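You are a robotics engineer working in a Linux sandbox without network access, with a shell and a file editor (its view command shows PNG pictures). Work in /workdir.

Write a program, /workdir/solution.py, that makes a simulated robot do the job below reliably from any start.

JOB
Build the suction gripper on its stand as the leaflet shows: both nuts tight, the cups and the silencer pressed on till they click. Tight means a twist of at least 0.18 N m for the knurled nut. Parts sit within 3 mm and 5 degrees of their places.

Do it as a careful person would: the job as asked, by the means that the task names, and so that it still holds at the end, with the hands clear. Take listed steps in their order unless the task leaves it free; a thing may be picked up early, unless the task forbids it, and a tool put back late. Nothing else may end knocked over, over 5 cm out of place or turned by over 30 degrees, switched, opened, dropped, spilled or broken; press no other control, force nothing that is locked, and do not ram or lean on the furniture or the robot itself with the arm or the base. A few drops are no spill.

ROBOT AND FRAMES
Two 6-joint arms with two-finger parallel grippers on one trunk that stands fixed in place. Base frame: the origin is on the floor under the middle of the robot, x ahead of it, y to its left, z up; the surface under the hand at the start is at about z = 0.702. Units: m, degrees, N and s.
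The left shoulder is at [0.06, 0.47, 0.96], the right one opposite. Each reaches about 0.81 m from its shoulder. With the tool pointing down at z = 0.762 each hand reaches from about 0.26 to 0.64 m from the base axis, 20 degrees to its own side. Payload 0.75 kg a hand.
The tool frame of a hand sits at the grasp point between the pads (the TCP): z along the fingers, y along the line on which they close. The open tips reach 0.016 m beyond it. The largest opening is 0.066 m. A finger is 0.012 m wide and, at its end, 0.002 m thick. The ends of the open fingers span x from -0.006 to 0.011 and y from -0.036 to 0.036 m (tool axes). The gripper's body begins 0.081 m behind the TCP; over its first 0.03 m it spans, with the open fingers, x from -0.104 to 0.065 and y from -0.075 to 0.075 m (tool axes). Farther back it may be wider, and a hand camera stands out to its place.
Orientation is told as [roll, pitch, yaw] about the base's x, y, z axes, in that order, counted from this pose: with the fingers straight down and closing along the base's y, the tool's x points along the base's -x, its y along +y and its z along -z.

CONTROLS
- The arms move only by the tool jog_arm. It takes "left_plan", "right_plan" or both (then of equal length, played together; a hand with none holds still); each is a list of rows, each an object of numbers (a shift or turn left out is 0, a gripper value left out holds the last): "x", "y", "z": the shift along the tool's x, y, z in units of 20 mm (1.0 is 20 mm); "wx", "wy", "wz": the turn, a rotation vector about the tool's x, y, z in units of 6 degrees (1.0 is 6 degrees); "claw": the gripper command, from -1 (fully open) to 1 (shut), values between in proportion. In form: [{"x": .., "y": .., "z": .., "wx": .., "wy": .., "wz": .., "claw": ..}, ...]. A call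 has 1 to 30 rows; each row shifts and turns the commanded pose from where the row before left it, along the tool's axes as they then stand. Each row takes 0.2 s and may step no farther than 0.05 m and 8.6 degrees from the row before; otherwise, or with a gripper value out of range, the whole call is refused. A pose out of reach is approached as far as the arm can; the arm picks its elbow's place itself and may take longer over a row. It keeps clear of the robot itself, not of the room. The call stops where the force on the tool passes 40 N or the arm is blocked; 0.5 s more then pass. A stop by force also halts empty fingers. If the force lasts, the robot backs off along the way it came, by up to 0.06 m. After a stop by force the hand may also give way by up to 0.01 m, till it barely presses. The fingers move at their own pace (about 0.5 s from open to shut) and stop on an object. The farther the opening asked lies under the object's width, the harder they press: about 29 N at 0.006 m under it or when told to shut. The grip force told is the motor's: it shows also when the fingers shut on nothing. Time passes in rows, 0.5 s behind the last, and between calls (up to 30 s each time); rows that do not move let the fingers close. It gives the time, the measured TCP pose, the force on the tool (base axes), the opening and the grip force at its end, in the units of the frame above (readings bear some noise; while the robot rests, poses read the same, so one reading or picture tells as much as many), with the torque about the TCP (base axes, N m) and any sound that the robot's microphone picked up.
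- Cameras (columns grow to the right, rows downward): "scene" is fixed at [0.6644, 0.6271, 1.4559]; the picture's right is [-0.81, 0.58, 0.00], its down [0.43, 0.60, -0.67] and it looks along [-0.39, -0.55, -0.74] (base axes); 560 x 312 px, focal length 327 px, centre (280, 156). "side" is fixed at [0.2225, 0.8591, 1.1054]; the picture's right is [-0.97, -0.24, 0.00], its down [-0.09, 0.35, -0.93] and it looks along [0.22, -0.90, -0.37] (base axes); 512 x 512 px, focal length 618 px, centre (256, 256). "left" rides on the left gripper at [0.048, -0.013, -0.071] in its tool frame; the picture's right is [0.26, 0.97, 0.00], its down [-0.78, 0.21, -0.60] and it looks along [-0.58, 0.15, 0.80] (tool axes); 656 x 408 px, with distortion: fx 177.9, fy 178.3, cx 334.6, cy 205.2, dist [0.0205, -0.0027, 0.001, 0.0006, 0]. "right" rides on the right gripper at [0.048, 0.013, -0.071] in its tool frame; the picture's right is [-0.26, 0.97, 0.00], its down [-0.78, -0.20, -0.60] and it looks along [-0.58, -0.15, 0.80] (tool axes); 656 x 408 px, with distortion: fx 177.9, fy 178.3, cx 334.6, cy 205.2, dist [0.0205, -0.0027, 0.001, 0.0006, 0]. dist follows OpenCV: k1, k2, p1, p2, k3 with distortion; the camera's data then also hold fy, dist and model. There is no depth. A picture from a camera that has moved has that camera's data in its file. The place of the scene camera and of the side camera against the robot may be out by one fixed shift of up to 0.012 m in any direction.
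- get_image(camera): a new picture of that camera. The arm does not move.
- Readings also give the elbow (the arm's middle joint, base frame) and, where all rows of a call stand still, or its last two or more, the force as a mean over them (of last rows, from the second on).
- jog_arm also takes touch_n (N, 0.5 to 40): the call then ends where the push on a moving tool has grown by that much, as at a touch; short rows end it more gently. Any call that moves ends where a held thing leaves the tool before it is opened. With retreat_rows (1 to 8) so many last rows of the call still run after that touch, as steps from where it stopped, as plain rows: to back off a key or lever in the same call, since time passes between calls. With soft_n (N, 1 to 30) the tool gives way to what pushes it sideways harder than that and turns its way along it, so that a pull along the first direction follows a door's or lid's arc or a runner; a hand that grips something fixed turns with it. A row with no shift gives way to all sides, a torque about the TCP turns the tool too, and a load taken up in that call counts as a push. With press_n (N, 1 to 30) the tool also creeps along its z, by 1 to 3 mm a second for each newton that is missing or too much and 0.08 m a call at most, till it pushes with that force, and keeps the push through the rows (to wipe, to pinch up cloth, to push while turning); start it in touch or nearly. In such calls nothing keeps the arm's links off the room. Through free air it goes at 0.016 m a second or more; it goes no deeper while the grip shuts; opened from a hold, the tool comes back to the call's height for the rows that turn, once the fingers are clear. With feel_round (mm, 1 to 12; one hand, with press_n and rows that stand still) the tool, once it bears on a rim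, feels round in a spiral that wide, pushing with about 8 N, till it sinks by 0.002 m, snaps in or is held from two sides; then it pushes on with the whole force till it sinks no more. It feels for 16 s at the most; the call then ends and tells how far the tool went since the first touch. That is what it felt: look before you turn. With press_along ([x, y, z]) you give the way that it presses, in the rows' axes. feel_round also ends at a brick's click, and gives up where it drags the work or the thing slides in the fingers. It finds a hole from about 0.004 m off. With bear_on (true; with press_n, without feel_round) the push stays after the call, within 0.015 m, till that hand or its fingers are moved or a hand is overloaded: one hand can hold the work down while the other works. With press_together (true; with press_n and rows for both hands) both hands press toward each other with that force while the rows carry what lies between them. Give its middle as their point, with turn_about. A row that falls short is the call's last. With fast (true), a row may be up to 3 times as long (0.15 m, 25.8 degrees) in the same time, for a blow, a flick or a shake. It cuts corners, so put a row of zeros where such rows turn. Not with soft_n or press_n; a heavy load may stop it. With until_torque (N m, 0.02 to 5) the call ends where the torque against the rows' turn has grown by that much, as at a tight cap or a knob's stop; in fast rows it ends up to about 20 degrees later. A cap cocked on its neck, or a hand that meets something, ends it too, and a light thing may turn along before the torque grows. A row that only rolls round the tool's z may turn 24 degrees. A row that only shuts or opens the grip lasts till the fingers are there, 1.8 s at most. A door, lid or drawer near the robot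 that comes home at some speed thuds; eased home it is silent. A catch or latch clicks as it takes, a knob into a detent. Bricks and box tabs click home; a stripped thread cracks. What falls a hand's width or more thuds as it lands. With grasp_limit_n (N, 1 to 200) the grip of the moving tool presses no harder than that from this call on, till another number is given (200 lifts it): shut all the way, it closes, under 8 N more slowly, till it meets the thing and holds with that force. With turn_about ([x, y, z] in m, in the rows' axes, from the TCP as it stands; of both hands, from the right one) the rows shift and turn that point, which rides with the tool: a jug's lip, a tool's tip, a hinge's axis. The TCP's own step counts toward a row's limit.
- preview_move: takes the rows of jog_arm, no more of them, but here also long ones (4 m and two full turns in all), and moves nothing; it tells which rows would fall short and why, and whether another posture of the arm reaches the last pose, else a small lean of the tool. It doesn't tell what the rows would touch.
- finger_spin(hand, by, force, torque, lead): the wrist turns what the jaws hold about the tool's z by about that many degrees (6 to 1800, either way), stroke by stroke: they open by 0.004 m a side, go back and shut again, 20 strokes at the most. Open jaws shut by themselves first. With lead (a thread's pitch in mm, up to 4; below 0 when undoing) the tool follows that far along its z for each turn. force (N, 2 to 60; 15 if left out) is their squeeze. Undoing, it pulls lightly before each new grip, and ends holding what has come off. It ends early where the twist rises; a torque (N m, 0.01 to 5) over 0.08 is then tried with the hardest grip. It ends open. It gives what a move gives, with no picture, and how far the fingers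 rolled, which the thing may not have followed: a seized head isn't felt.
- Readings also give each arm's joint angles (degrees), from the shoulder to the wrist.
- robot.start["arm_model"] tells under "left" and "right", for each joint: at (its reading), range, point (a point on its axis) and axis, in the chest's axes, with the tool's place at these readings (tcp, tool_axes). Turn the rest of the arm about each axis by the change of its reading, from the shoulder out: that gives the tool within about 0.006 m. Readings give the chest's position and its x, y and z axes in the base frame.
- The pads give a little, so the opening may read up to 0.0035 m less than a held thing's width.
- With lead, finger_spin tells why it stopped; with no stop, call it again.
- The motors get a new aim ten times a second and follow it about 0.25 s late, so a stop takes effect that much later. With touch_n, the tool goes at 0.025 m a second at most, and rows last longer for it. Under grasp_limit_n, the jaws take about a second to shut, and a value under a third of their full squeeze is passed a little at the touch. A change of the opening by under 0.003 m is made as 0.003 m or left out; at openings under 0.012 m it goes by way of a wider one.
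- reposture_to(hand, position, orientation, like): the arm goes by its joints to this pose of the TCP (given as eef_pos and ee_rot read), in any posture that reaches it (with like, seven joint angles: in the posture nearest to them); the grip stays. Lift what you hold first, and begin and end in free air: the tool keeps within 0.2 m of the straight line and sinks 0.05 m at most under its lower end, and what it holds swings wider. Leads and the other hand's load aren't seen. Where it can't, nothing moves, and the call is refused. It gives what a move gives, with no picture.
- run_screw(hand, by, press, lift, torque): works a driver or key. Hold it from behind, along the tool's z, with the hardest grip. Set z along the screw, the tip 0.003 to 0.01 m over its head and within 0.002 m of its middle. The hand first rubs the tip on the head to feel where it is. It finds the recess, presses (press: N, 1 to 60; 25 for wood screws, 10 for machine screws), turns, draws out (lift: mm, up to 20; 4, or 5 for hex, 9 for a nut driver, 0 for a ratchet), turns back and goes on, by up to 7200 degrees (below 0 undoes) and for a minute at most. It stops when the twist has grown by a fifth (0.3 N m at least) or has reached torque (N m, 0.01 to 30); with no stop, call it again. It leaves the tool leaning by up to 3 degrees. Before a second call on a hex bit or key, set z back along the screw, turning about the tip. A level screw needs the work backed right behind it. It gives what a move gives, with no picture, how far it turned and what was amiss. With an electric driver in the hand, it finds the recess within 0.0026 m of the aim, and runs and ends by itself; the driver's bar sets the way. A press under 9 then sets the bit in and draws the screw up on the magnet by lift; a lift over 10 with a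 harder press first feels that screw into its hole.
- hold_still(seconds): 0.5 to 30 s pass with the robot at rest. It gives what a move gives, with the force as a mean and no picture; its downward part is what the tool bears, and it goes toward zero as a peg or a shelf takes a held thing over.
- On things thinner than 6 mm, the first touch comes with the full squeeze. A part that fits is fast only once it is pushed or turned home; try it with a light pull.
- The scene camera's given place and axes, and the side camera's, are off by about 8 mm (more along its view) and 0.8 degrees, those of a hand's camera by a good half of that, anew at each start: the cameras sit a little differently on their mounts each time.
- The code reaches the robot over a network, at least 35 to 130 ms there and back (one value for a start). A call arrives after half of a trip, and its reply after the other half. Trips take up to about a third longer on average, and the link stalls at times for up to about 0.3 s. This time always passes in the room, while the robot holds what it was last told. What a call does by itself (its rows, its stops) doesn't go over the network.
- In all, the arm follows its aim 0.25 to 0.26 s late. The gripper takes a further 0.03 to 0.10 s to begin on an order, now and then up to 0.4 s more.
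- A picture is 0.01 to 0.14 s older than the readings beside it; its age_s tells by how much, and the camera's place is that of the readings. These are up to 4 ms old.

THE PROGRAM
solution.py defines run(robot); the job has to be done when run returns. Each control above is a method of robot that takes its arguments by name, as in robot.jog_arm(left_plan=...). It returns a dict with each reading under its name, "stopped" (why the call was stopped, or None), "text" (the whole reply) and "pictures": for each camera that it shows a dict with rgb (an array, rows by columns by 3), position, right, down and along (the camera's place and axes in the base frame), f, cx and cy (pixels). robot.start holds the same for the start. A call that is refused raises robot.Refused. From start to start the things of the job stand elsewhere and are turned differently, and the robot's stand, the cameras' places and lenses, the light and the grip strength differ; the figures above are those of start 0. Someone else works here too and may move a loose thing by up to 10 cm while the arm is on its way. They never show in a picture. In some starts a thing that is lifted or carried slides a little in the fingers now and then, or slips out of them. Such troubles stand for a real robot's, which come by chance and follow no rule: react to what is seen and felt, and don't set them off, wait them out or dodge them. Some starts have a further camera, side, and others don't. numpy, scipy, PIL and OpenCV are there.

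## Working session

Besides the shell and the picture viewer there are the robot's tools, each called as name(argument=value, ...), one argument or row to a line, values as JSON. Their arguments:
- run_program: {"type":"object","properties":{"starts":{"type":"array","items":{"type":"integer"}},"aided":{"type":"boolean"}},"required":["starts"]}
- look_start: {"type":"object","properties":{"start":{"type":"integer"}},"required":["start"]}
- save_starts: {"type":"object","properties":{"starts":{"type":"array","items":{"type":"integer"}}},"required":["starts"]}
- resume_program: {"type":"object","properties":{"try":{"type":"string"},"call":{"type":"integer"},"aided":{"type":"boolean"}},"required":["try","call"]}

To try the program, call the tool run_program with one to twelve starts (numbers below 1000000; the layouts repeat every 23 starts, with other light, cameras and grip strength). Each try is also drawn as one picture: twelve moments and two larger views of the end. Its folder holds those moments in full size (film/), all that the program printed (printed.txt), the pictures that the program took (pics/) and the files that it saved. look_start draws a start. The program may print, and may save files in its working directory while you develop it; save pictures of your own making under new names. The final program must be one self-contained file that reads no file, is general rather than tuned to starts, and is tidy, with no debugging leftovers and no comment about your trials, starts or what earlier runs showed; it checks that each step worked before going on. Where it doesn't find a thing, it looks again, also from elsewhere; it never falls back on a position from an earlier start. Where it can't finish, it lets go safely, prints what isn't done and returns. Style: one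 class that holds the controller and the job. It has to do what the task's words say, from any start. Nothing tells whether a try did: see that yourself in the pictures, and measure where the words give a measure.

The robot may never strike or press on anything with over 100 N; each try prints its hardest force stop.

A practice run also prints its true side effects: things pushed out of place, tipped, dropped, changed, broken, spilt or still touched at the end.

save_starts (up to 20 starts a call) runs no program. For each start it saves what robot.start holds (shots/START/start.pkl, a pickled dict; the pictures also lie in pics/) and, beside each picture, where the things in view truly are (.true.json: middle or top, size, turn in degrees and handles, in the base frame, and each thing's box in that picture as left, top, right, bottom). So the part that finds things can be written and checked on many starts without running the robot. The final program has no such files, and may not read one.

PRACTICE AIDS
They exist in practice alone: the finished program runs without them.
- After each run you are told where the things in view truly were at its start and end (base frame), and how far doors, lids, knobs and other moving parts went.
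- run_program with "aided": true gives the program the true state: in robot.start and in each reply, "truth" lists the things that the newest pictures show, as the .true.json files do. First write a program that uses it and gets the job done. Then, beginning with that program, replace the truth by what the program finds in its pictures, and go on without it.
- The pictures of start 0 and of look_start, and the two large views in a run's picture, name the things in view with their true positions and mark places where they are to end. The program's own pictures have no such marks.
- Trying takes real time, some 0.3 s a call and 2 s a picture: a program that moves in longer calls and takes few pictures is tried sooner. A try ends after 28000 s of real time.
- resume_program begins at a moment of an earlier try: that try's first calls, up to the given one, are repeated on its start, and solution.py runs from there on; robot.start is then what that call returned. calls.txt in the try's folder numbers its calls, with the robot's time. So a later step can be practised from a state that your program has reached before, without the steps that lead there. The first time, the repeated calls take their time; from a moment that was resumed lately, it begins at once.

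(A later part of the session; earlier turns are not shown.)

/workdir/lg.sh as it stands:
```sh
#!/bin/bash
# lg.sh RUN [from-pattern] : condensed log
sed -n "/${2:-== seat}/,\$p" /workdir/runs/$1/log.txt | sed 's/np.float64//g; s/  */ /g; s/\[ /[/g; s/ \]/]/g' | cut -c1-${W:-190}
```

```bash
cd /workdir; cat src/h_find.py
```

```text
    # ------------------------------------------------------------ finding things

    def look(self, arm):
        """Takes a picture and tracks the held part and the large, well-known things in it."""
        view = self.snap(arm)
        if arm.held:
            self.doubt(arm.held, spread(np.array([0.3, 0.05, 0.3]), np.array([0.2, 1, 0.2])))
            view.held = self.track(view, arm.held)
            if not view.held:
                self.doubt(arm.held, spread(np.array([5, 0.5, 5]), np.array([1.5, 10, 1.5])))
                view.held = self.track(view, arm.held)
        for thing in [self.manifold, *self.of('keeper'), *([] if self.manifold.seat else [self.stand])]:
            if not thing.lost and thing.holder is None and norm(self.middle(thing) - view.T[:3, 3]) < 0.35:
                self.track(view, thing)
        return view

    def glance(self, point, back, sides=(), arms=None):
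        """Looks at a point from close by, with a free line of sight and away from the sides already seen."""
        tilts, headings, backs = (a.ravel() for a in np.meshgrid(
            np.radians([-15, 0, 15, 30, 45]), np.arange(24) * 15 * DEG, back + np.array([0, 0.04, 0.09, 0.16])))
        poses = pointing(point, headings, tilts) @ frame(None, np.c_[0 * backs - 0.012, 0 * backs, -backs])
        around = [(s, T) for s, T in self.bodies() if distance(s, apply(inverse(T), point[None]))[0] > 0]
        best = None
        for arm in arms or self.arms:
            q = self.joints(arm, poses)
            able = np.flatnonzero(leeway(q) > 3 * DEG)
            able = able[clearance(poses[able], self.load(arm), self.obstacles(), floor=self.floor) > 0.008] if len(able) else able
            if len(able):
                eyes = apply(poses[able], arm.mount[None, :3, 3])[:, 0]
                costs = (np.abs(q[able] - arm.q) @ (1, 1, 1, 0.3, 0.3, 0.3) * 0.5 + 1.5 * arm.parked + 30 * backs[able]
                         + 2 * tilts[able] ** 2 + 6 * hidden(Record(T=frame(None, point)), eyes, around)
                         + sum(4 * np.exp(-(norm(unit(eyes - point) - side) / 0.5) ** 2) for side in sides))
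                if best is None or costs.min() < best[0]:
                    best = costs.min(), arm, poses[able[costs.argmin()]]
        if best is None:
            return []
        self.travel(*best[1:])
        return [self.look(best[1])]

    def circle(self, point, count=3, back=0.06, arms=None):
        """Views of a point from several sides."""
        views = []
        for _ in range(count):
            views += self.glance(point, back, [unit(view.T[:3, 3] - point) for view in views], arms)
        return views

    def best_plate(self, views, kinds, foot, others):
        """The kind and pose of the level plate that views show best."""
        best, s, plates = Record(merit=0.0, quality=0.0), SHAPES[kinds[0]], [body for body in others if body[0].blocks]
        for view in views:
            guesses = [T for T in plate_guesses(view, s, foot, 12) if self.on_table(apply(T, s.points), 0.01).all()
                       and clearance(T[None], np.r_[s.centre, 0][None], plates, floor=0)[0] > 0.015]
            guesses = [(fit(view, [(s, T)], others, apply(T, s.centre), flat(5, 2, 3)), T) for T in guesses[:4]]
            for guess, T in sorted(guesses, key=lambda pair: -pair[0].merit)[:1]:
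                T, centre = guess.motion @ T, apply(T, s.centre)
                some = sorted(views, key=lambda other: norm(other.T[:3, 3] - centre) * (other is not view))[:5]
                for kind in kinds if guess.merit > 20 else ():
                    found = fit_views(some, SHAPES[kind], shifted(T, UP * (foot - T[2, 3])), flat(4, 2, 2), others)
                    found.merit *= np.exp(-((found.T[2, 3] - foot) / (5 * MM)) ** 2)
                    print('    plate', kind, 'q %.2f m %.0f' % (found.quality, found.merit), found.T[:3, 3] * 1e3)  #DEV
                    if found.merit > best.merit:
                        best, best.kind = found, kind
            if best.quality > 0.55 and best.merit > 250:
                break
        return best if best.quality > 0.45 and best.merit > 70 else None

    def on_table(self, points, slack=0.0):
        """Which points lie over the table and not behind the leaflet."""
        across, behind = apply(inverse(self.leaflet.T), points)[:, :2].T
        return ((np.abs(points[:, 0] - self.stand.T[0, 3]) < 0.205 + slack) & (np.abs(points[:, 1]) < 0.62)
                & ((np.abs(across) > 0.21) | (behind < slack)))

    def take_bearings(self):
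        """Calibrates the hand cameras on the fingers, finds the stand and the leaflet, and calibrates the arms."""
        views = [self.snap(arm, self.robot.start['pictures'][arm.name]) for arm in self.arms]
        for view in views:
            self.calibrate(view)
            self.grip(view.arm, 0.04)
            self.calibrate(self.snap(view.arm))
            self.grip(view.arm, WIDEST)
        for arm, x, y in product(self.arms[::-1], (0.44, 0.38, 0.48), (0.05, 0.13)):
            pose = pointing((x, arm.side * y, 0.93), 0, 15 * DEG)
            if self.stand.lost and leeway(self.joints(arm, pose)) > 2 * DEG:
                self.travel(arm, pose)
                views.append(self.snap(arm))
                self.find_stand(views[-1])
        if self.stand.lost:
            raise RuntimeError('the stand was not found')
        self.reset(self.leaflet, self.stand.T @ frame(None, (0, 0.11, 0)), flat(8, 1, 2))
        for arm in self.arms[::-1]:
            views += self.circle(apply(self.stand.T, (-0.02 * arm.side, 0, 0.03)), 4, 0.1, [arm])
        self.review(views, [])
        trials = [fit_views(views, self.leaflet.shape, self.stand.T @ frame(None, (x, 0.12, 0)),
                            flat(np.array([8, 15]), 0.5, 1.5), []) for x in np.arange(-0.06, 0.08, 0.03)]
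        self.leaflet.T = max(trials, key=lambda found: found.merit).T
        print('  stand', self.stand.T[:3, 3] * 1e3, 'leaflet', (inverse(self.stand.T) @ self.leaflet.T)[:3, 3] * 1e3, [int(t.merit) for t in trials], [a.offset / DEG for a in self.arms])  #DEV
        return views

    def find_stand(self, view):
        stand, finds = self.stand, []
        for stand.T in plate_guesses(view, stand.shape, TABLE):
            self.reset(stand, stand.T, flat(4, 0.3, 2))
            H = self.sensitivity(view.arm, stand, self.middle(stand))
            found = fit(view, [(stand.shape, stand.T)], [], self.middle(stand), H @ self.cov @ H.T + spread(0.15, 0.1))
            finds.append((found, stand.T))
        print('  stand?', [(round(f.share, 2), f.count, int(f.merit)) for f, _ in finds])  #DEV
        found, T = max(finds, key=lambda pair: pair[0].merit)
        self.reset(stand, T, flat(12, 0.3, 4))
        stand.lost = not (found.merit > 90 and found.share > 0.72 and self.track(view, stand))

    def review(self, views, things):
        """Goes through earlier views again with the present calibration, and tracks things in them."""
        for view in views:
            self.note(view.arm, view.reading)
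            self.aim(view)
            for thing in things:
                if norm(self.middle(thing) - view.T[:3, 3]) < 0.3:
                    self.track(view, thing)
        self.read(self.reply)

    def sweep(self):
        """Views of the whole table."""
        x, views = self.stand.T[0, 3], []
        for arm in sorted(self.arms, key=lambda arm: arm.parked):
            for k, y in enumerate(np.arange(0.03, 0.55, 0.115) * arm.side):
                spots = np.array([(x + ahead, y, TABLE) for ahead in (-0.13, -0.02, 0.09)[::(-1) ** k]])
                for spot in spots[self.on_table(spots, -0.03)]:
                    views += self.glance(spot, 0.11, [unit(view.T[:3, 3] - spot) for view in views[-1:]], [arm])
        return views

    def take_stock(self, views, kinds):
        """Drops the loose things that views should show but don't, then looks for them and for missing kinds."""
        for thing in self.of('rack', 'board', *GRASPS):
            others = self.bodies(thing)
            some = [] if thing.lost or thing.holder else showing(views, self.middle(thing), others, 0.25)[:3]
            if len(some) > 1 and fit_views(some, thing.shape, thing.T, spread(2, 3), others).quality < 0.2:
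                print('  GONE', thing.kind, self.middle(thing) * 1e3)  #DEV
                thing.lost, kinds = True, [*kinds, thing.kind]
        self.find_plates(views, kinds)
        for view in views:
            view.blind = covered(view, [(s, view.T @ T) for s, T in view.blinds])
        for kind in (*HUES, *RINGS):
            if kind in kinds:
                self.find_parts(views, kind)

    def find_plates(self, views, wanted):
        near = sorted(views, key=lambda view: view.T[2, 3])
        for kinds, foot in ((('manifold',), 0), (('keeper',), 0.014), (('keeper',), 0), *[(('rack', 'board'), 0)] * 2):
            missing = {thing.kind: thing for thing in self.of(*kinds) if thing.lost and thing.kind in wanted}
            found = missing and self.best_plate(near, list(missing), TABLE + foot, self.bodies())
            if found:
                thing, thing.sure = missing[found.kind], True
                self.reset(thing, found.T, flat(4, 1.5, 1.5))
                if found.kind in PLATES:
                    self.review(views, [thing])
                if foot and self.of('feet')[0].lost:
                    self.reset(self.of('feet')[0], shifted(thing.T, -UP * foot), spread(2, 1))
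                print('  found', thing.kind, self.middle(thing) * 1e3, np.arctan2(thing.T[1, 0], thing.T[0, 0]) / DEG)  #DEV

    def find_parts(self, views, kind):
        """Tries the places where views agree on a hint, and looks closer where the answer is doubtful."""
        missing = [thing for thing in self.of(kind) if thing.lost]
        if not missing:
            return
        grid = np.stack(np.meshgrid(np.arange(0.15, 0.8, 0.004), np.arange(-0.62, 0.62, 0.004), TABLE), -1).reshape(-1, 3)
        places = grid[self.on_table(grid)][:, None] + np.outer([8, 17, 27, 38, 50, 64, 80], UP) * MM
        gaps, scores = np.ones(places.shape[:2]), None
        for s, T in self.bodies():
            near = norm(places - apply(T, s.centre)) < s.radius + 0.03
            gaps[near] = np.minimum(gaps[near], distance(s, apply(inverse(T), places[near])))
        free = (gaps > 2 * MM) & ((places[..., 2] < TABLE + 0.055) | (gaps < 0.025))
        for _ in range(len(missing) + (10 if kind in RINGS else 4)):
            bodies = self.bodies()
            scores = hints(views, kind, places, bodies) if scores is None else scores
            at = np.unravel_index((scores * free).argmax(), free.shape)
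            if not missing or not (scores * free)[at] > 0.03:
                break
            free &= norm((places - places[at]) * (1, 1, 0.6)) > 0.015
            some = showing(views, places[at] + 4 * MM * UP, [body for body in bodies if body[0].blocks], 0.35)[:4]
            found = identify(some, kind, places[at], bodies) if some else Record(quality=0.0)
            close = len(showing(some, places[at] + 4 * MM * UP, [], 0.16)) > 1
            if some: print('    %s hint %.2f' % (kind, scores[at]), places[at] * 1e3, len(some), close, 'q %.2f m %.0f' % (found.quality, found.merit), apply(found.T, SHAPES[kind].centre) * 1e3, 'tilt %.0f' % (np.arccos(found.T[2, 2]) / DEG))  #DEV
            if not close and 0.2 < found.quality and (found.quality < 0.6 or len(some) < 3):
                point, close = apply(found.T, SHAPES[kind].centre), True
                found = identify(self.circle(point) + some[:1], kind, point, self.bodies())
                print('      closer q %.2f m %.0f' % (found.quality, found.merit), apply(found.T, SHAPES[kind].centre) * 1e3, 'tilt %.0f' % (np.arccos(found.T[2, 2]) / DEG))  #DEV
            if found.quality > (0.6 if kind == 'spacer' else 0.45):
                thing, scores = missing.pop(0), None
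                thing.sure = close or found.T[2, 2] > 0.99
                self.reset(thing, found.T, spread(2, 4))
                print('  found', kind, self.middle(thing) * 1e3, 'axis', found.T[:3, 2], 'q %.2f' % found.quality)  #DEV

    def seek(self, thing):
        """Finds a part anew: where it was last, then round about, then all over the table."""
        place = self.middle(thing)
        place[2] = min(place[2], TABLE + 0.03 + 0.03 * (norm(place[:2] - self.stand.T[:2, 3]) < 0.12))
        thing.lost = True
        ring = place + np.array([(x, y, 0) for x, y in ((-0.07, 0.07), (0.05, 0.07), (0.05, -0.07), (-0.07, -0.07))])
        views = []
        for stage in range(0 if self.on_table(place[None], 0.05)[0] else 2, 3):
            if thing.lost:
                print('  seek', thing.kind, 'stage', stage, place * 1e3)  #DEV
                views += (self.circle(place) if stage == 0 else self.sweep() if stage == 2 else
                          [view for spot in ring for view in self.glance(spot, 0.09)])
                self.take_stock(views, [thing.kind])
        if thing.lost:
            raise RuntimeError(f'a part ({thing.kind}) was not found')
```

```bash
cd /workdir; W=170 ./lg.sh 021_start0 '== seat 11' | sed '/== seat 13/,$d' | grep -v 'hint\|closer\|manifold 0\|^ #\|manifold 1' | head -90
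```

```text
== seat 11 nut call 750 t 1154 cpu 91
 route nut [441.63 -113.13 706.63] 3.2 right skew 0 toll 0.0 beta 20 h 8 seat
 nut 0.91/104 q0.70 [2.8 0.4 1.4 -0.5 -1.1 0.]
 manifold BAD 1.00/17 q0.85 [-0.3 0. -0.2 -0. 0. 0.]
 nut 0.93/108 q0.76 [-0.2 -0.2 0.1 -1. -0.5 0.]
 shut nut miss [0.57 -2.09 0.98 0.05 0.27 -0.12] w 24.6 28.8
 nut BAD 0.54/52 q-0.10 [2.3 1.3 1.4 -2.6 4. 0.]
 nut 0.98/101 q0.89 [0.1 -0.5 -9. 1.3 0.7 -0.1]
 SETBACK a part has moved in the fingers []
FAILED 11 a part slipped out of the fingers
== seat 12 green call 767 t 1176 cpu 92
 seek green stage 0 [441.07 -270.41 729.61]
 found green [440.97 -270.82 730.11] axis [0.95 0.3 0.01] q 0.69
 route green [440.97 -270.82 730.11] 5.8 right skew 0 toll 0.0 beta 60 h 17 seat
 green 0.91/127 q0.58 [-0.7 0.3 0.4 1.2 -4. -0.1]
 green 0.99/87 q0.74 [0. -0.5 -0.8 -0.7 2.2 -0.3]
 shut green miss [-0.63 -0.54 -1.27 -0.14 -0.5 -0.03] w 19.2 4.0
 green 0.72/54 q0.54 [-0.9 -0.2 -0.2 0.7 -2.5 0.4]
 TRUE green suction cup [-7.27 -4.05 -2.71] tilt 86 est 84
 route green held 3.4 right skew 0 toll 0.0 beta 40 h 17 seat
 green 0.70/49 q0.37 [-0.5 -0.2 0.1 -0.3 0.8 -0.]
 TRUE green suction cup [0.06 -3.07 -1.34] tilt 2 est 0
 green BAD 0.58/45 q0.21 [-0. -0. 0.1 0. -0.3 -0.]
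 green BAD 0.54/43 q0.19 [-0.1 0. 0.2 -0.3 -1. -0.]
 TRUE green suction cup [-0. -2.94 -1.71] tilt 1 est 0
 green BAD 0.56/45 q0.21 [-0.6 -0.3 0.2 0.1 -0.9 0.]
 green BAD 0.56/45 q0.20 [-0.7 -0.3 0.2 -0.1 -1. 0.]
 TRUE green suction cup [-0.03 -2.88 -1.92] tilt 1 est 0
 green BAD 0.58/47 q0.22 [-0.1 -0.1 -0.3 9.7 -17.1 0.]
 green BAD 0.58/47 q0.22 [-1.4 -0.7 0.8 -9.9 15.2 -0.1]
 green BAD 0.55/47 q0.22 [2.9 1.2 -2.6 2.8 2. -3.1]
 green BAD 0.57/54 q0.07 [1.5 0.3 -0.8 -11.9 15.5 -1.1]
 green BAD 0.51/41 q0.11 [1.8 1. -2.9 10.7 -12.9 -2.6]
 green BAD 0.39/24 q-0.08 [-10.2 -6.3 -2.5 -2.5 4. -0.1]
 green BAD 0.52/42 q0.12 [4.8 1.9 -3.3 24.7 -35.3 -3.3]
 green BAD 0.15/9 q-1.62 [-5.3 -4.2 -4.7 -0.9 1.8 0.6]
 SETBACK the part in the hand is not seen as it should be []
 route green held 3.7 right skew 0 toll 0.0 beta 40 h 16 seat
 green 0.64/53 q0.31 [0.9 0.4 -0.2 -1.1 1.9 -0.]
 TRUE green suction cup [-0.85 -3.4 -1.59] tilt 2 est 3
 green BAD 0.56/45 q0.12 [0.1 -0. 0.1 0.1 -0.4 -0.]
 green BAD 0.58/46 q0.16 [0.3 0.1 0.1 0. -0.5 -0.]
 TRUE green suction cup [-0.42 -4.25 -0.95] tilt 1 est 0
 green BAD 0.62/51 q0.21 [0.2 0.1 -0.2 -0.1 1.9 -0.]
 green BAD 0.61/50 q0.20 [0.2 0. -0.2 0.1 2.3 -0.1]
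 TRUE green suction cup [-0.41 -3.26 -0.99] tilt 1 est 0
 green BAD 0.51/44 q0.13 [5.5 2.5 -1.6 0.9 2.1 -1.3]
 green BAD 0.61/50 q0.19 [-0.2 -0.2 -0.1 -10.1 19.2 -0.2]
 green BAD 0.51/44 q0.14 [6.4 2.9 -1.9 10.3 -13.2 -1.6]
 green BAD 0.57/46 q0.16 [-0.5 -0.3 -0. -20.2 35.3 -0.6]
 green BAD 0.37/26 q-0.18 [-6.5 -3.2 -1.7 2.5 -2.2 -3.1]
 green BAD 0.26/16 q-0.76 [-14.1 -8.6 -4.3 -2.1 1.4 -3.2]
 green BAD 0.50/41 q0.03 [2.3 1.1 -2.2 26. -38.2 -4.3]
 green BAD 0.19/14 q-0.94 [-6.9 -5.2 -0.4 8.5 -14.8 4.3]
 SETBACK the part in the hand is not seen as it should be []
 route green held 8.6 right skew 0 toll 0.0 beta 41 h 17 (array([292.04, -160. , 712.31]), array([1. , 0. , 0.05]))
 green 0.64/54 q0.47 [0.2 0. 1.2 -0. -3.1 0.1]
 TRUE green suction cup [-5.77 -2.8 -3.36] tilt 86 est 84
 put green [3.03 1.53 3.68 0.16 -0.22 -0.44]
 green 0.97/134 q0.66 [-0.6 -0.1 -2.1 0. -0.1 -0.6]
 seek green stage 0 [310.53 -158.62 714.96]
 found green [310.83 -159.27 713.87] axis [1. -0.01 0.06] q 0.59
 route green [310.83 -159.27 713.87] 5.6 right skew 0 toll 0.0 beta 50 h 17 seat
 green 0.92/126 q0.67 [-1.1 -0.2 -0.4 -0. 0.8 -0.]
 green 0.84/115 q0.67 [0.2 0.6 0.6 -0. -0.1 0.1]
 shut green miss [-0.08 -0.08 -0.4 -0.15 0.17 -0.22] w 18.9 4.1
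 green 0.86/65 q0.57 [1.5 -0.1 1.9 -0.1 -0.1 -0.5]
 TRUE green suction cup [-5. -2.22 -1.17] tilt 87 est 87
 route green held 3.4 right skew 0 toll 0.0 beta 37 h 15 seat
 green 0.82/66 q0.44 [-0.2 -0.2 2.2 1.9 -3.2 -0.3]
 TRUE green suction cup [-1.64 -3.68 -0.98] tilt 2 est 4
 green 0.73/72 q0.38 [0. -0. 0.4 0.2 -0.2 -0.]
 TRUE green suction cup [-1.67 -3.58 -1.07] tilt 1 est 1
 hover [-2.71 4.44 22.01 0.61 -0.26 0.29] w 21.0
 landed [-2.49 -0.19 0.58 0.3 -0.98 -0.03] slow [0.68 0.73] [2.7, 2.6, 3.6]
 RUB green 0 [-0.43 -0.25 -4.45 0.69 -1.7 0.02] [-2.9, -4.8, 1.5]
 green BAD 0.49/45 q0.05 [-0.1 -0.1 0. -0.3 -0. -0.]
 green BAD 0.50/46 q0.14 [-1.8 -1.2 0.1 -0.6 -0.1 -0.]
 TRUE green suction cup [-1.97 -3.53 -1.08] tilt 0 est 2
 pushed [0.08 0.55 -8.29 1.17 -2.07 0.51] [1.4, 1.7, 4.5] []
 press 14 1 [-0.89 -0.83 1.13 0.27 -0.27 -0.08] [-1.0, -1.4, -1.2] ['heard: snap']
 CHECK green q 0.55 [0.09 0.08 0.71 0.23 -0.29 0.]
== end call 854 t 1302 cpu 97
```

```bash
cd /workdir; W=170 ./lg.sh 021_start0 '== seat 10' | sed '/== seat 11/,$d' | grep -v 'hint\|closer\|manifold 0\|^ #\|manifold 1' | cut -c1-150 | awk 'NR<22 || /PROBE/ {print; next} {a[NR]=$0} END{for(i=NR-19;i<=NR;i++) print a[i]}'
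```

```text
== seat 10 nut call 561 t 794 cpu 89
 route nut [359.44 -104.77 707.17] 4.9 left skew 0 toll 0.0 beta 30 h 8 seat
 manifold BAD 1.00/11 q0.81 [-0.3 0.4 -0.7 0.1 0.1 0.]
 nut 0.94/98 q0.80 [0.7 -0.5 2.2 3.2 -1.3 -0.1]
 manifold BAD 1.00/12 q0.81 [-0.5 0.6 -1. 0.2 0.1 0.]
 nut 0.93/100 q0.76 [-0.3 0.1 0.3 0.3 0.3 0.]
 shut nut miss [-1. 1.22 -0.94 -0.09 -0.14 -0.08] w 24.3 29.2
 nut 0.97/87 q0.91 [0.8 -1.3 -1. -1.1 -0.4 0.]
 route nut held 1.5 left skew 0 toll 0.0 beta 26 h 8 seat
 nut 0.97/89 q0.88 [0.1 -0.2 -0.3 -0. -0.1 0.]
 nut 0.96/85 q0.84 [0. -0.2 -0.1 -0. 0.1 -0.]
 hover [0.72 -0.67 16.09 -0.26 0.26 0.52] w 24.3
 landed [0.43 1.24 -0.66 0.38 0.2 0.28] slow [0.02 -1.] [-1.0, 0.8, 1.5]
 RUB nut 0 [0.95 -1.63 -2.1 -0.46 0.04 -0.32] [1.0, -0.1, 2.5]
 nut 0.96/85 q0.86 [0. -0.4 -0.2 0.2 0. -0.]
 pushed [1.48 -2.58 -2.59 -0.71 0.12 -0.41] [-6.1, 5.2, 11.9] []
 CHECK nut q 0.62 [-0.08 -0.29 -1.7 1.1 -1.09 -0.]
 window left 194.99999999999997 0.0 0.2
 stroke 194/195 h 6.2 w 24.3 24.3 {'until_torque': 0.14} [-1.19 0.28 -1.82] 0.09 [] []
 stroke 194/195 h 5.7 w 24.3 24.2 {'until_torque': 0.14} [-1.45 -0.05 -1.63] 0.1 [] []
 CHECK nut q 0.52 [-0.25 -0.18 -0.13 -1.56 1.14 0.]
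 PROBE
 CHECK nut q 0.40 [-0.26 -0.28 0.13 -1.87 1.47 0.01]
 stroke 195/195 h 0.8 w 24.0 24.0 {'until_torque': 0.14} [-1.15 -0.01 0.9] 0.11 [] []
 stroke 38/195 h 0.3 w 24.5 24.0 {'until_torque': 0.14} [1.28 -0.22 0.76] -0.2 in row 6 (left hand): the torque grew by [] []
 stroke 29/30 h 0.2 w 24.5 24.0 {} [-0.07 -2.71 -0.44] 0.43 [] []
 stroke 28/30 h 0.1 w 24.2 24.0 {} [0.02 -1.67 0.05] 0.41 [] []
 stroke 29/30 h 0.0 w 24.0 24.2 {} [-0.09 0.44 -0.48] 0.3 [] []
 stroke 29/30 h 0.0 w 24.0 23.8 {} [0.18 -2.33 0.73] 0.34 [] []
 stroke 28/30 h 0.0 w 24.0 24.2 {} [0.11 -0.03 0.42] 0.34 [] []
 CHECK nut q 0.41 [-0.17 0.24 0.13 0.74 1.04 0.]
 stroke 2/30 h 0.1 w 24.0 24.2 {'until_torque': 0.2} [-0.99 0.72 -0.03] -0.11 in row 3 (left hand): the torque grew by [] []
 stroke 27/30 h 0.1 w 24.2 23.8 {} [0.17 -2.78 -0.12] 0.35 [] []

 stroke 29/30 h 0.0 w 24.0 24.2 {'until_torque': 0.26} [-0.01 -0.69 -0.88] 0.33 [] []
 stroke 29/30 h 0.0 w 24.0 24.2 {'until_torque': 0.32} [-0.05 -0.23 0.11] 0.28 [] []
 stroke 43/44 h 0.0 w 24.2 24.3 {'fast': True} [0.24 -3.43 0.13] 0.39 [] []
 stroke 42/44 h 0.0 w 24.2 24.3 {'fast': True} [-0.41 1.01 -0.86] 0.35 [] []
 stroke 15/44 h 0.0 w 24.2 21.9 {'fast': True, 'until_torque': 0.26} [1.97 -8.23 2.39] -0.37 in row 2 (left hand): the torque grew by [] []
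 stroke 43/44 h 0.0 w 24.3 24.3 {'fast': True, 'until_torque': 0.34} [-0.19 0.7 -0.87] 0.4 [] []
 stroke 29/30 h 0.0 w 24.0 24.0 {} [0.02 0.03 -0.4] 0.15 [] []
== end call 750 t 1154 cpu 91
```

```bash
cd /workdir; for s in 0 2 4 6 8 9 11 13 22; do echo "--- $s $(grep -c 'stroke.*\[(' runs/021_start$s/log.txt) of $(grep -c stroke runs/021_start$s/log.txt)"; grep 'window\|SPIN' runs/021_start$s/log.txt | cut -c1-330; done
```

```text
--- 0 0 of 26
   window left 194.99999999999997 0.0 0.2
--- 2 0 of 44
   window left 149.99999999999997 2.0 0.1
   window left 149.99999999999997 2.0 0.1
   window left 149.99999999999997 2.0 0.1
   window left 149.99999999999997 2.0 0.1
   window left 149.99999999999997 2.0 0.1
   window left 149.99999999999997 2.0 0.2
   window left 149.99999999999997 2.0 0.0
--- 4 0 of 55
   window left 195.0 0.0 0.0
   window right 135.0 1.0 0.1
--- 6 0 of 70
   window left 119.99999999999999 2.0 0.1
   window right 90.0 3.0 0.1
--- 8 0 of 25
   window left 195.0 0.0 0.2
--- 9 0 of 52
   window left 194.99999999999997 0.0 0.1
   window right 195.0 0.0 0.1
   SPIN 0.22 [] ['fingers rolled: 12.0', 'strokes: 2', 'stopped: the twist at the wrist rose to the torque asked for']
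   SPIN 0.35 [] ['fingers rolled: 26.0', 'strokes: 1', 'stopped: the grip shut on nothing']
--- 11 31 of 58
   window left 135.0 2.0 0.0
   window left 135.0 2.0 0.0
   window right 195.0 0.0 0.1
   SPIN 0.22 [] ['fingers rolled: 15.0', 'strokes: 2', 'stopped: the twist at the wrist rose to the torque asked for']
   SPIN 0.35 [] ['fingers rolled: 19.0', 'strokes: 2', 'stopped: the twist at the wrist rose to the torque asked for']
--- 13 0 of 53
   window left 195.0 0.0 0.1
   window right 195.0 0.0 0.1
   SPIN 0.22 [] ['fingers rolled: 8.0', 'strokes: 2', 'stopped: the twist at the wrist rose to the torque asked for']
   SPIN 0.35 [] ['fingers rolled: 60.0', 'strokes: 1']
--- 22 0 of 77
   window left 60.00000000000001 4.5 0.1
   window right 194.99999999999997 0.0 0.1
   SPIN 0.22 [] ['fingers rolled: 0.0', 'strokes: 2', 'stopped: the twist at the wrist rose to the torque asked for']
   SPIN 0.35 [] ['fingers rolled: 5.0', 'strokes: 2', 'stopped: the twist at the wrist rose to the torque asked for']
```

```bash
cd /workdir; W=170 ./lg.sh 021_start11 '== seat 10' | sed '/== seat 12/,$d' | grep  'stroke\|SETBACK\|PROBE\|window\|==' | cut -c1-170 | sed 's/in row . (.* hand): the torque grew by/STOP/; s/until_torque/u/'
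```

```text
== seat 10 nut call 709 t 1053 cpu 96
 window left 135.0 2.0 0.0
 stroke 134/135 h 6.2 w 24.5 24.5 {'u': 0.14} [0.62 -0.26 0.49] 0.06 [(31.0, 0.781)] []
 stroke 134/135 h 5.8 w 23.8 23.8 {'u': 0.14} [0.88 0. -1.67] 0.05 [(-103.0, 0.781)] []
 stroke 134/135 h 5.5 w 24.5 24.5 {'u': 0.14} [-0.07 -0.29 -0.67] 0.07 [(123.0, 0.781)] []
 stroke 133/135 h 4.4 w 23.8 23.8 {'u': 0.14} [-0.09 -1.28 -1.88] 0.06 [(-11.0, 0.78)] []
 stroke 134/135 h 4.1 w 24.5 24.5 {'u': 0.14} [-0.41 -1.29 -0.13] 0.08 [(-144.0, 0.78)] []
 stroke 134/135 h 3.7 w 24.1 24.1 {'u': 0.14} [-1.07 -1.87 -0.13] 0.04 [(80.0, 0.78)] []
 stroke 134/135 h 3.0 w 24.5 24.5 {'u': 0.14} [-0.84 -1.5 -0.68] 0.02 [(-55.0, 0.779)] []
 stroke 134/135 h 2.6 w 24.1 24.1 {'u': 0.14} [-0.12 -0.6 0.2] 0.06 [(170.0, 0.779)] []
 stroke 134/135 h 2.3 w 24.5 24.5 {'u': 0.14} [-0.52 -0.69 0.57] 0.07 [(37.0, 0.778)] []
 stroke 133/135 h 1.5 w 24.1 24.1 {'u': 0.14} [0.7 -0.45 1.47] 0.05 [(-100.0, 0.778)] []
 stroke 134/135 h 1.1 w 24.5 24.1 {'u': 0.14} [-0.09 -0.36 0.63] 0.04 [(129.0, 0.778)] []
 stroke 134/135 h 0.7 w 24.5 24.1 {'u': 0.14} [-0.73 -1.06 0.49] 0.08 [(-6.0, 0.777)] []
 stroke 133/135 h 0.5 w 24.1 24.1 {'u': 0.14} [-0.39 -0.79 0.46] 0.05 [(-137.0, 0.777)] []
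 stroke 135/135 h 0.1 w 24.5 24.5 {'u': 0.14} [0.47 -1.49 -0.77] 0.11 [(88.0, 0.777)] []
 stroke 133/135 h 0.0 w 24.1 23.8 {'u': 0.14} [1.94 0.13 2.33] 0.09 [(-44.0, 0.776)] []
 stroke 133/135 h -0.3 w 24.5 24.5 {'u': 0.14} [2.45 0.58 -1.62] 0.16 [(-170.0, 0.776)] []
 SETBACK the arm was stopped on its way ['stopped in row 6 (left hand): the force on the tool passed its limit at 45 N (the readings are from after the stop); the command
 window left 135.0 2.0 0.0
 stroke 3/135 h 0.0 w 24.1 24.1 {'u': 0.14} [-0.27 0.54 1.33] -0.23 STOP [(178.0, 0.776)] []
 stroke 30/30 h 0.0 w 24.5 24.5 {} [0.87 1.2 0.63] 0.24 [(176.0, 0.776)] []
 stroke 29/30 h 0.0 w 24.5 24.5 {} [0.91 0.8 0.54] 0.25 [(176.0, 0.776)] []
 stroke 29/30 h 0.0 w 24.5 24.5 {} [0.71 0.78 -0.46] 0.23 [(176.0, 0.776)] []
 stroke 29/30 h 0.0 w 24.5 24.5 {} [0.41 0.7 0.14] 0.25 [(176.0, 0.776)] []
 stroke 29/30 h 0.0 w 24.5 24.5 {} [0.86 0.14 -0.68] 0.26 [(175.0, 0.776)] []
 stroke 14/30 h 0.0 w 24.5 24.1 {'u': 0.2} [0.25 -0.16 0.09] -0.22 STOP [(176.0, 0.776)] []
 stroke 29/30 h 0.0 w 24.5 24.5 {} [0.77 0.95 0.72] 0.24 [(175.0, 0.776)] []
 PROBE
 stroke 14/30 h 0.0 w 24.5 24.1 {'u': 0.26} [-0.15 0.93 -0.83] -0.23 STOP [(175.0, 0.776)] []
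 stroke 15/30 h 0.0 w 24.5 24.1 {'u': 0.32} [0.64 0.62 -0.22] -0.22 STOP [(175.0, 0.776)] []
 stroke 43/44 h 0.0 w 24.5 24.5 {'fast': True} [0.17 2.86 -0.55] 0.1 [(175.0, 0.776)] []
 stroke 43/44 h 0.0 w 24.5 24.5 {'fast': True} [0.46 2.04 -0.94] 0.12 [(175.0, 0.776)] []
 stroke 43/44 h 0.0 w 24.5 24.1 {'fast': True, 'u': 0.26} [0.58 2.34 -0.52] 0.15 [(175.0, 0.776)] []
 stroke 43/44 h 0.0 w 24.5 24.5 {'fast': True, 'u': 0.34} [0.37 2.74 -0.64] 0.13 [(175.0, 0.776)] []
 stroke 30/30 h -0.4 w 24.5 24.5 {} [0.69 0.47 -0.35] 0.24 [(174.0, 0.776)] []
== end call 918 t 1399 cpu 98
== seat 11 nut call 918 t 1399 cpu 98
 SETBACK the arm was stopped on its way ['stopped in row 1 (right hand): the force on the tool passed its limit at 44 N (the readings are from after the stop); the comman
 SETBACK a part is not where it was []
 window right 195.0 0.0 0.1
 stroke 195/195 h 6.2 w 23.8 23.8 {'u': 0.14} [0.72 -1.5 -1.2] 0.09 [] []
 stroke 194/195 h 5.7 w 24.5 24.5 {'u': 0.14} [0.61 -1.83 -1.04] 0.07 [] []
 stroke 194/195 h 3.7 w 23.8 23.8 {'u': 0.14} [1.09 -0.15 -0.49] 0.03 [] []
 stroke 194/195 h 3.2 w 24.5 24.5 {'u': 0.14} [0.84 -2.15 0.13] 0.08 [] []
 stroke 194/195 h 2.0 w 23.8 23.8 {'u': 0.14} [0.56 -1.41 0.04] 0.05 [] []
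 stroke 195/195 h 1.4 w 24.5 24.5 {'u': 0.14} [-0.17 -1.41 -1.75] 0.07 [] []
 stroke 195/195 h 0.6 w 23.8 23.8 {'u': 0.14} [0.45 -0.48 -0.2] 0.07 [] []
 stroke 195/195 h 0.0 w 24.5 24.5 {'u': 0.14} [0.48 -2.21 0.] 0.08 [] []
 stroke 194/195 h -0.6 w 23.8 23.8 {'u': 0.14} [0.6 -0.94 1.16] 0.06 [] []
 stroke 195/195 h 0.0 w 24.5 24.5 {'u': 0.14} [0.34 -2.07 0.31] 0.05 [] []
 stroke 169/195 h -0.9 w 23.8 23.8 {'u': 0.14} [0.86 -0.86 0.89] -0.18 in row 24 (right hand): the torque grew [] []
 stroke 29/30 h 0.0 w 24.1 24.1 {} [-0.98 -0.8 -0.89] 0.45 [] []
 stroke 29/30 h 0.0 w 24.1 24.1 {} [-0.68 -0.6 -0.39] 0.47 [] []
 stroke 29/30 h 0.0 w 24.1 24.1 {} [-0.06 -1.02 0.12] 0.44 [] []
 stroke 29/30 h 0.0 w 24.1 23.8 {} [1.23 -1.49 -1.17] 0.38 [] []
 stroke 29/30 h 0.0 w 24.1 23.8 {} [1.62 -1.78 -0.08] 0.35 [] []
 stroke 1/30 h 0.0 w 24.1 24.1 {'u': 0.2} [0.19 -0.23 -0.61] -0.11 in row 2 (right hand): the torque grew b [] []
 stroke 28/30 h 0.0 w 24.1 23.8 {} [0.99 -1.35 -0.49] 0.37 [] []
 PROBE
 stroke 2/30 h 0.0 w 23.8 24.1 {'u': 0.26} [0.38 -0.41 0.19] -0.11 in row 2 (right hand): the torque grew b [] []
 stroke 27/30 h 0.0 w 24.1 24.1 {'u': 0.32} [-0.11 -1.29 0.01] 0.39 [] []
 stroke 43/44 h -0.9 w 24.1 24.5 {'fast': True} [0.18 -1.46 -0.16] 0.41 [] []
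 stroke 44/44 h 0.0 w 24.1 22.0 {'fast': True} [7.37 -6.01 0.62] 0.05 [] []
 stroke 12/44 h 0.0 w 24.1 24.1 {'fast': True, 'u': 0.26} [0.28 -0.58 -1.07] -0.19 in row 2 (right hand): the torque grew b [] []
 stroke 42/44 h 0.0 w 24.1 24.1 {'fast': True, 'u': 0.34} [1.71 -2.19 -0.84] -0.06 in row 2 (right hand): the torque grew b [] []
 stroke 29/30 h 0.0 w 23.8 24.1 {} [-0.54 -1.07 0.16] 0.28 [] []
 SPIN 0.22 [] ['fingers rolled: 15.0', 'strokes: 2', 'stopped: the twist at the wrist rose to the torque asked for']
 SPIN 0.35 [] ['fingers rolled: 19.0', 'strokes: 2', 'stopped: the twist at the wrist rose to the torque asked for']
== end call 1110 t 1777 cpu 103
```

```bash
cd /workdir; W=170 ./lg.sh 021_start1 'found manifold' | grep -v 'hint\|closer\|manifold 0\|^ #\|manifold 1\|plate\|stand 0\|stand 1\|keeper 0\|keeper 1\|found stem' | uniq | head -120
```

```text
 found manifold [465.09 -175.95 729.48] 179.1544345815141
 keeper BAD 0.27/3 q0.46 [-0. 0.4 0.2 0. -0. 0.]
 found keeper [416.24 230.11 719.85] 2.369076360251377
 found board [486.96 -280.03 712.8] 179.1478043645034
 found rack [458.06 383. 714.08] -3.3366141544611096
 found red [548.63 -7.58 726.88] axis [-0. -0. 1.] q 0.87
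 found red [346.7 -359.89 716.29] axis [0.72 -0.69 0.08] q 0.63
 found orange [493.05 -139.52 711.15] axis [-0.98 0.22 0.02] q 0.82
 found orange [309.53 -101.22 711.67] axis [0.78 -0.63 0.03] q 0.74
 found silencer [602. 491.14 710.76] axis [0.51 0.86 0.01] q 0.91
 found green [479.46 -29.85 722.95] axis [-0.16 0.99 0.02] q 0.63
 manifold BAD 0.33/38 q0.62 [-0.6 1.2 -0.1 0.1 0.1 0.]
 found green [403.38 -215.81 713.28] axis [0.92 -0.37 0.07] q 0.47
 found spacer [509.36 404.27 732.79] axis [-0. 0.01 1.] q 1.01
 found spacer [506.59 356.32 732.83] axis [-0.01 -0. 1.] q 1.02
== seat 0 manifold call 101 t 224 cpu 76
 route red [548.63 -7.58 726.88] 8.3 right skew 0 toll 0.0 beta -30 h 17 (array([373.92, 40. , 702.]), array([0., 0., 1.]))
 manifold BAD 0.23/7 q-0.31 [0.3 0.5 0.2 0.1 -0.2 -0.2]
 red 1.00/81 q1.08 [-0.7 -0.5 0.1 -1.2 -0.7 -0.]
 manifold BAD 0.00/0 q-2.62 [0. 0. 0. 0. 0. 0.]
 red 1.00/58 q1.06 [-0.4 -0.1 0.9 0.7 0.5 0.1]
 shut red miss [0.64 -0.32 0.24 -0.04 -0.13 -0.04] w 23.2 5.0
 red 0.97/56 q0.97 [-2.2 -1.1 -0.3 -0.8 1.7 -0.4]
 TRUE red suction cup [3.36 5.06 -0.35] tilt 1 est 2
 route red held 5.5 right skew 0 toll 0.0 beta -28 h 17 (array([373.97, 40. , 702.]), array([0., 0., 1.]))
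 red 0.95/52 q0.78 [-0.1 -0.8 -0.6 -3.5 0.2 0.1]
 manifold BAD 0.00/0 q-3.15 [0. 0. 0. 0. 0. 0.]
 TRUE red suction cup [2.65 3.96 0.41] tilt 3 est 3
 red 0.98/55 q0.86 [-0.1 -0.3 -0.2 -1.2 0.3 0.]
 TRUE red suction cup [2.29 3.98 1.31] tilt 5 est 2
 put red [-0.2 0.13 -0.42 -0.1 -0.11 -0.2]
 red 0.96/69 q1.02 [0.9 3.9 -0.2 1.5 0.5 -0.]
 route green [479.46 -29.85 722.95] 9.9 right skew 0 toll 0.0 beta 110 h 17 (array([373.77, -55.98, 712.31]), array([0. , 1. , 0.05]))
 green 0.91/74 q0.71 [-0.4 -0.8 1.8 -3.3 -0.5 -1.2]
 green 0.89/76 q0.65 [-0. -0.5 0.4 1.5 0.3 0.8]
 shut green miss [-0.73 -0.45 -0.57 0.05 -0.15 0.06] w 19.1 3.9
 green 0.91/72 q0.60 [-0.1 -0.1 -0.8 2.8 0.3 0.4]
 TRUE green suction cup [2.82 4.43 -0.83] tilt 87 est 87
 route green held 7.4 right skew 0 toll 0.0 beta -136 h 17 (array([373.85, -55.98, 712.31]), array([0. , 1. , 0.05]))
 green 0.87/70 q0.68 [-0.1 0.1 0.2 1.2 -0.2 -0.1]
 TRUE green suction cup [3.86 3.57 0.21] tilt 86 est 86
 green 0.89/71 q0.50 [-0. 0.2 -0.3 -0.6 -0.1 -0.1]
 TRUE green suction cup [4.5 3.56 -0.11] tilt 87 est 87
 put green [1.31 0.64 -0.07 -0.12 -0.33 -0.09]
 green 0.97/108 q0.65 [6.2 -1. 0.8 -1.3 0.1 -2.3]
 route green [403.38 -215.81 713.28] 21.3 right skew 25 endwise beta 180 h 16 (array([381.7 , -113.84, 712.31]), array([-0.5 , 0.86, 0.05]))
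 green 0.90/70 q0.66 [-1.1 -0.4 1.4 0.7 1.7 -0.2]
 green 0.91/67 q0.62 [-0. -0.2 -0. -0.6 -1.3 0.2]
 shut green miss [0.86 0.57 -1.22 -0.18 0.07 -0.18] w 30.8 5.4
 green BAD 0.15/12 q-1.81 [-0.3 1.1 -0.6 0. -0.3 -0.1]
 green BAD 0.19/14 q-1.08 [0.6 -5. -3.5 0.1 0.4 0.6]
 TRUE green suction cup [6.14 2.53 -1.46] tilt 86 est 86
 green BAD 0.18/14 q-1.05 [0.6 -5.6 -4.1 -0.9 -1.2 -1.5]
 green BAD 0.24/18 q-0.60 [0.7 -5.5 -4.4 -0.7 0.4 -1.3]
 TRUE green suction cup [6.14 2.65 -1.76] tilt 86 est 86
 green BAD 0.19/14 q-1.00 [-0.4 -6.6 -9.8 -0.1 -1.3 -1.4]
 green BAD 0.40/34 q0.01 [1.3 -4.3 -7.1 -16.2 -6.9 -10.7]
 green BAD 0.43/35 q-0.03 [1.3 -2.1 -6.2 2.8 -4.4 -12.4]
 green BAD 0.22/16 q-0.73 [0.7 -5.9 -3.2 0.6 1.4 -1.7]
 green BAD 0.23/17 q-0.68 [0.6 -4. -4.4 0.1 0.8 -1.5]
 green BAD 0.37/30 q-0.21 [-0.1 -6.7 -7.9 -0.8 -6. -10.]
 green BAD 0.43/35 q0.04 [1.2 -1.5 -6.3 -15. -7.4 -11.2]
 green BAD 0.20/15 q-0.88 [1.4 -7.6 -3.3 -0.4 1.5 2.6]
 SETBACK the part in the hand is not seen as it should be []
 route green held 8.8 right skew 0 endwise beta 180 h 16 (array([381.73, -113.84, 712.31]), array([-0.5 , 0.86, 0.05]))
 green BAD 0.51/43 q0.21 [7.1 2.9 -11.6 -2.5 14.1 -12.]
 green BAD 0.45/35 q0.02 [7.2 3.1 -11.8 -2.8 14.4 -12.]
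 manifold BAD 0.42/35 q0.42 [-0.5 1.1 0.4 0.2 -0. -0.4]
 TRUE green suction cup [6.53 4.08 -1.58] tilt 86 est 88
 put green [1.09 -0.82 1.48 -0.29 -0.08 0.01]
 manifold BAD 0.41/41 q0.41 [-0.7 0.3 0.2 0.1 0.1 -0.3]
 green BAD 0.97/99 q0.78 [1.6 -0.1 1. -0.5 1.1 -23.4]
 seek orange stage 0 [493.05 -139.52 711.15]
 found orange [492.57 -140.44 711.74] axis [-0.98 0.2 0.01] q 0.71
 route!! orange [492.57 -140.44 711.74] inf left skew 0 toll 0.0 beta -180 h 17 seat
 route manifold [464.77 -176.24 730.21] 7.9 right skew 0 toll 3.5 beta -40 h 15 seat
 shut manifold miss [0.02 -0.08 -0.65 0.1 0.03 0.15] w 55.9 32.6
 manifold BAD 0.36/37 q0.37 [-0. 0.4 -0. -0.3 0.1 -0.5]
 manifold BAD 0.36/37 q0.38 [0. 0.4 -0. -0.4 0. -0.4]
 manifold BAD 0.34/35 q0.39 [0.1 0.4 -0. -0.4 0. -0.4]
 manifold BAD 0.34/35 q0.39 [-0.1 0.4 -0.1 -0.3 0.3 -0.4]
 manifold BAD 0.00/0 q0.00 [0. 0. 0. 0. 0. 0.]
 manifold BAD 0.20/1 q-4.01 [-0. 0. -0. -0. -0.3 0.]
 manifold BAD 0.21/47 q-0.96 [5.5 1. 6.8 1.8 16.5 -0.6]
 manifold BAD 0.00/0 q-14.69 [0. 0. 0. 0. 0. 0.]
 manifold BAD 0.20/48 q-0.87 [17.8 -2. 9.9 3.8 2.5 -0.5]
 manifold BAD 0.02/1 q-19.05 [1.8 -0.1 0.1 0.4 8.6 -0.6]
 manifold BAD 0.10/20 q-2.55 [1.2 -0.1 -5.3 1.2 -10.1 -2.]
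 SETBACK the part in the hand is not seen as it should be []
 route manifold held 3.2 right skew 0 toll 3.5 beta 33 h 15 seat
 manifold BAD 0.43/49 q0.43 [-0. 2.2 0.3 2.4 0.1 0.7]
 manifold BAD 0.45/50 q0.49 [0. 1.6 0.3 2.1 -0.1 0.1]
 manifold BAD 0.44/52 q0.51 [-0.3 1.2 0.5 2.2 0.1 0.8]
 manifold BAD 0.43/47 q0.50 [0.1 0.9 0.4 1.9 -0.3 -0.5]
 manifold BAD 0.00/0 q0.00 [0. 0. 0. 0. 0. 0.]
 manifold BAD 0.00/0 q-5.14 [0. 0. 0. 0. 0. 0.]
 manifold BAD 0.19/34 q-0.88 [0.3 -0.5 7.9 -19.4 8.1 -0.7]
 manifold BAD 0.00/0 q-7.57 [0. 0. 0. 0. 0. 0.]
 manifold BAD 0.19/43 q-1.17 [-0.1 13.5 15.6 -14.3 0.9 1.]
 manifold BAD 0.04/2 q-5.54 [1.7 7.5 -8.5 -10.6 5.7 1.7]
 manifold BAD 0.13/26 q-2.20 [0.8 0.7 -3.2 -5.6 3.4 -3.7]
 SETBACK the part in the hand is not seen as it should be []
 route manifold held 9.0 right skew 0 toll 3.5 beta 33 h 15 (array([373.66, 20. , 701.5]), array([0., 0., 1.]))
 manifold BAD 0.45/58 q0.58 [-1.1 -1.9 0.8 3.5 -0.8 0.3]
 manifold BAD 0.43/55 q0.56 [-0.9 -1.5 0.7 3.5 -1. -0.1]
 keeper BAD 0.69/37 q-0.24 [1.4 0.4 1.5 0.1 -0.2 -0.1]
 put manifold [0.82 5.61 10.39 1.05 -0.16 0.14]
 manifold BAD 0.43/77 q0.61 [-1.4 -4.1 6.5 3.1 -3.1 -1.6]
 manifold BAD 0.44/78 q0.66 [-3.1 -5.6 6.7 2.9 -2.8 -1.5]
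 route!! red [374.39 44.1 717.41] inf left skew 0 toll 0.0 beta -180 h 17 seat
 seek green stage 0 [374.82 -100.81 714.54]
 SHORT path 1
 manifold BAD 0.47/44 q0.21 [-0.5 -1.3 0.4 -0.2 0. -0.2]
 manifold BAD 0.46/38 q0.24 [-1.3 0.7 0.2 0.2 0.1 -0.2]
 seek green stage 1 [374.82 -100.81 714.54]
 manifold BAD 0.34/14 q-0.31 [0.8 -0.4 -0.4 0. -0.1 0.1]
 manifold BAD 0.32/6 q-0.19 [0.8 -0.2 0.4 -0. -0.1 0.]
 stand BAD 1.00/9 q1.05 [0.7 -0.7 0.1 -0. -0. -0.1]
 seek green stage 2 [374.82 -100.81 714.54]
 manifold BAD 0.45/76 q0.71 [-0.8 0.2 0.5 0. 0.2 -0.]
```

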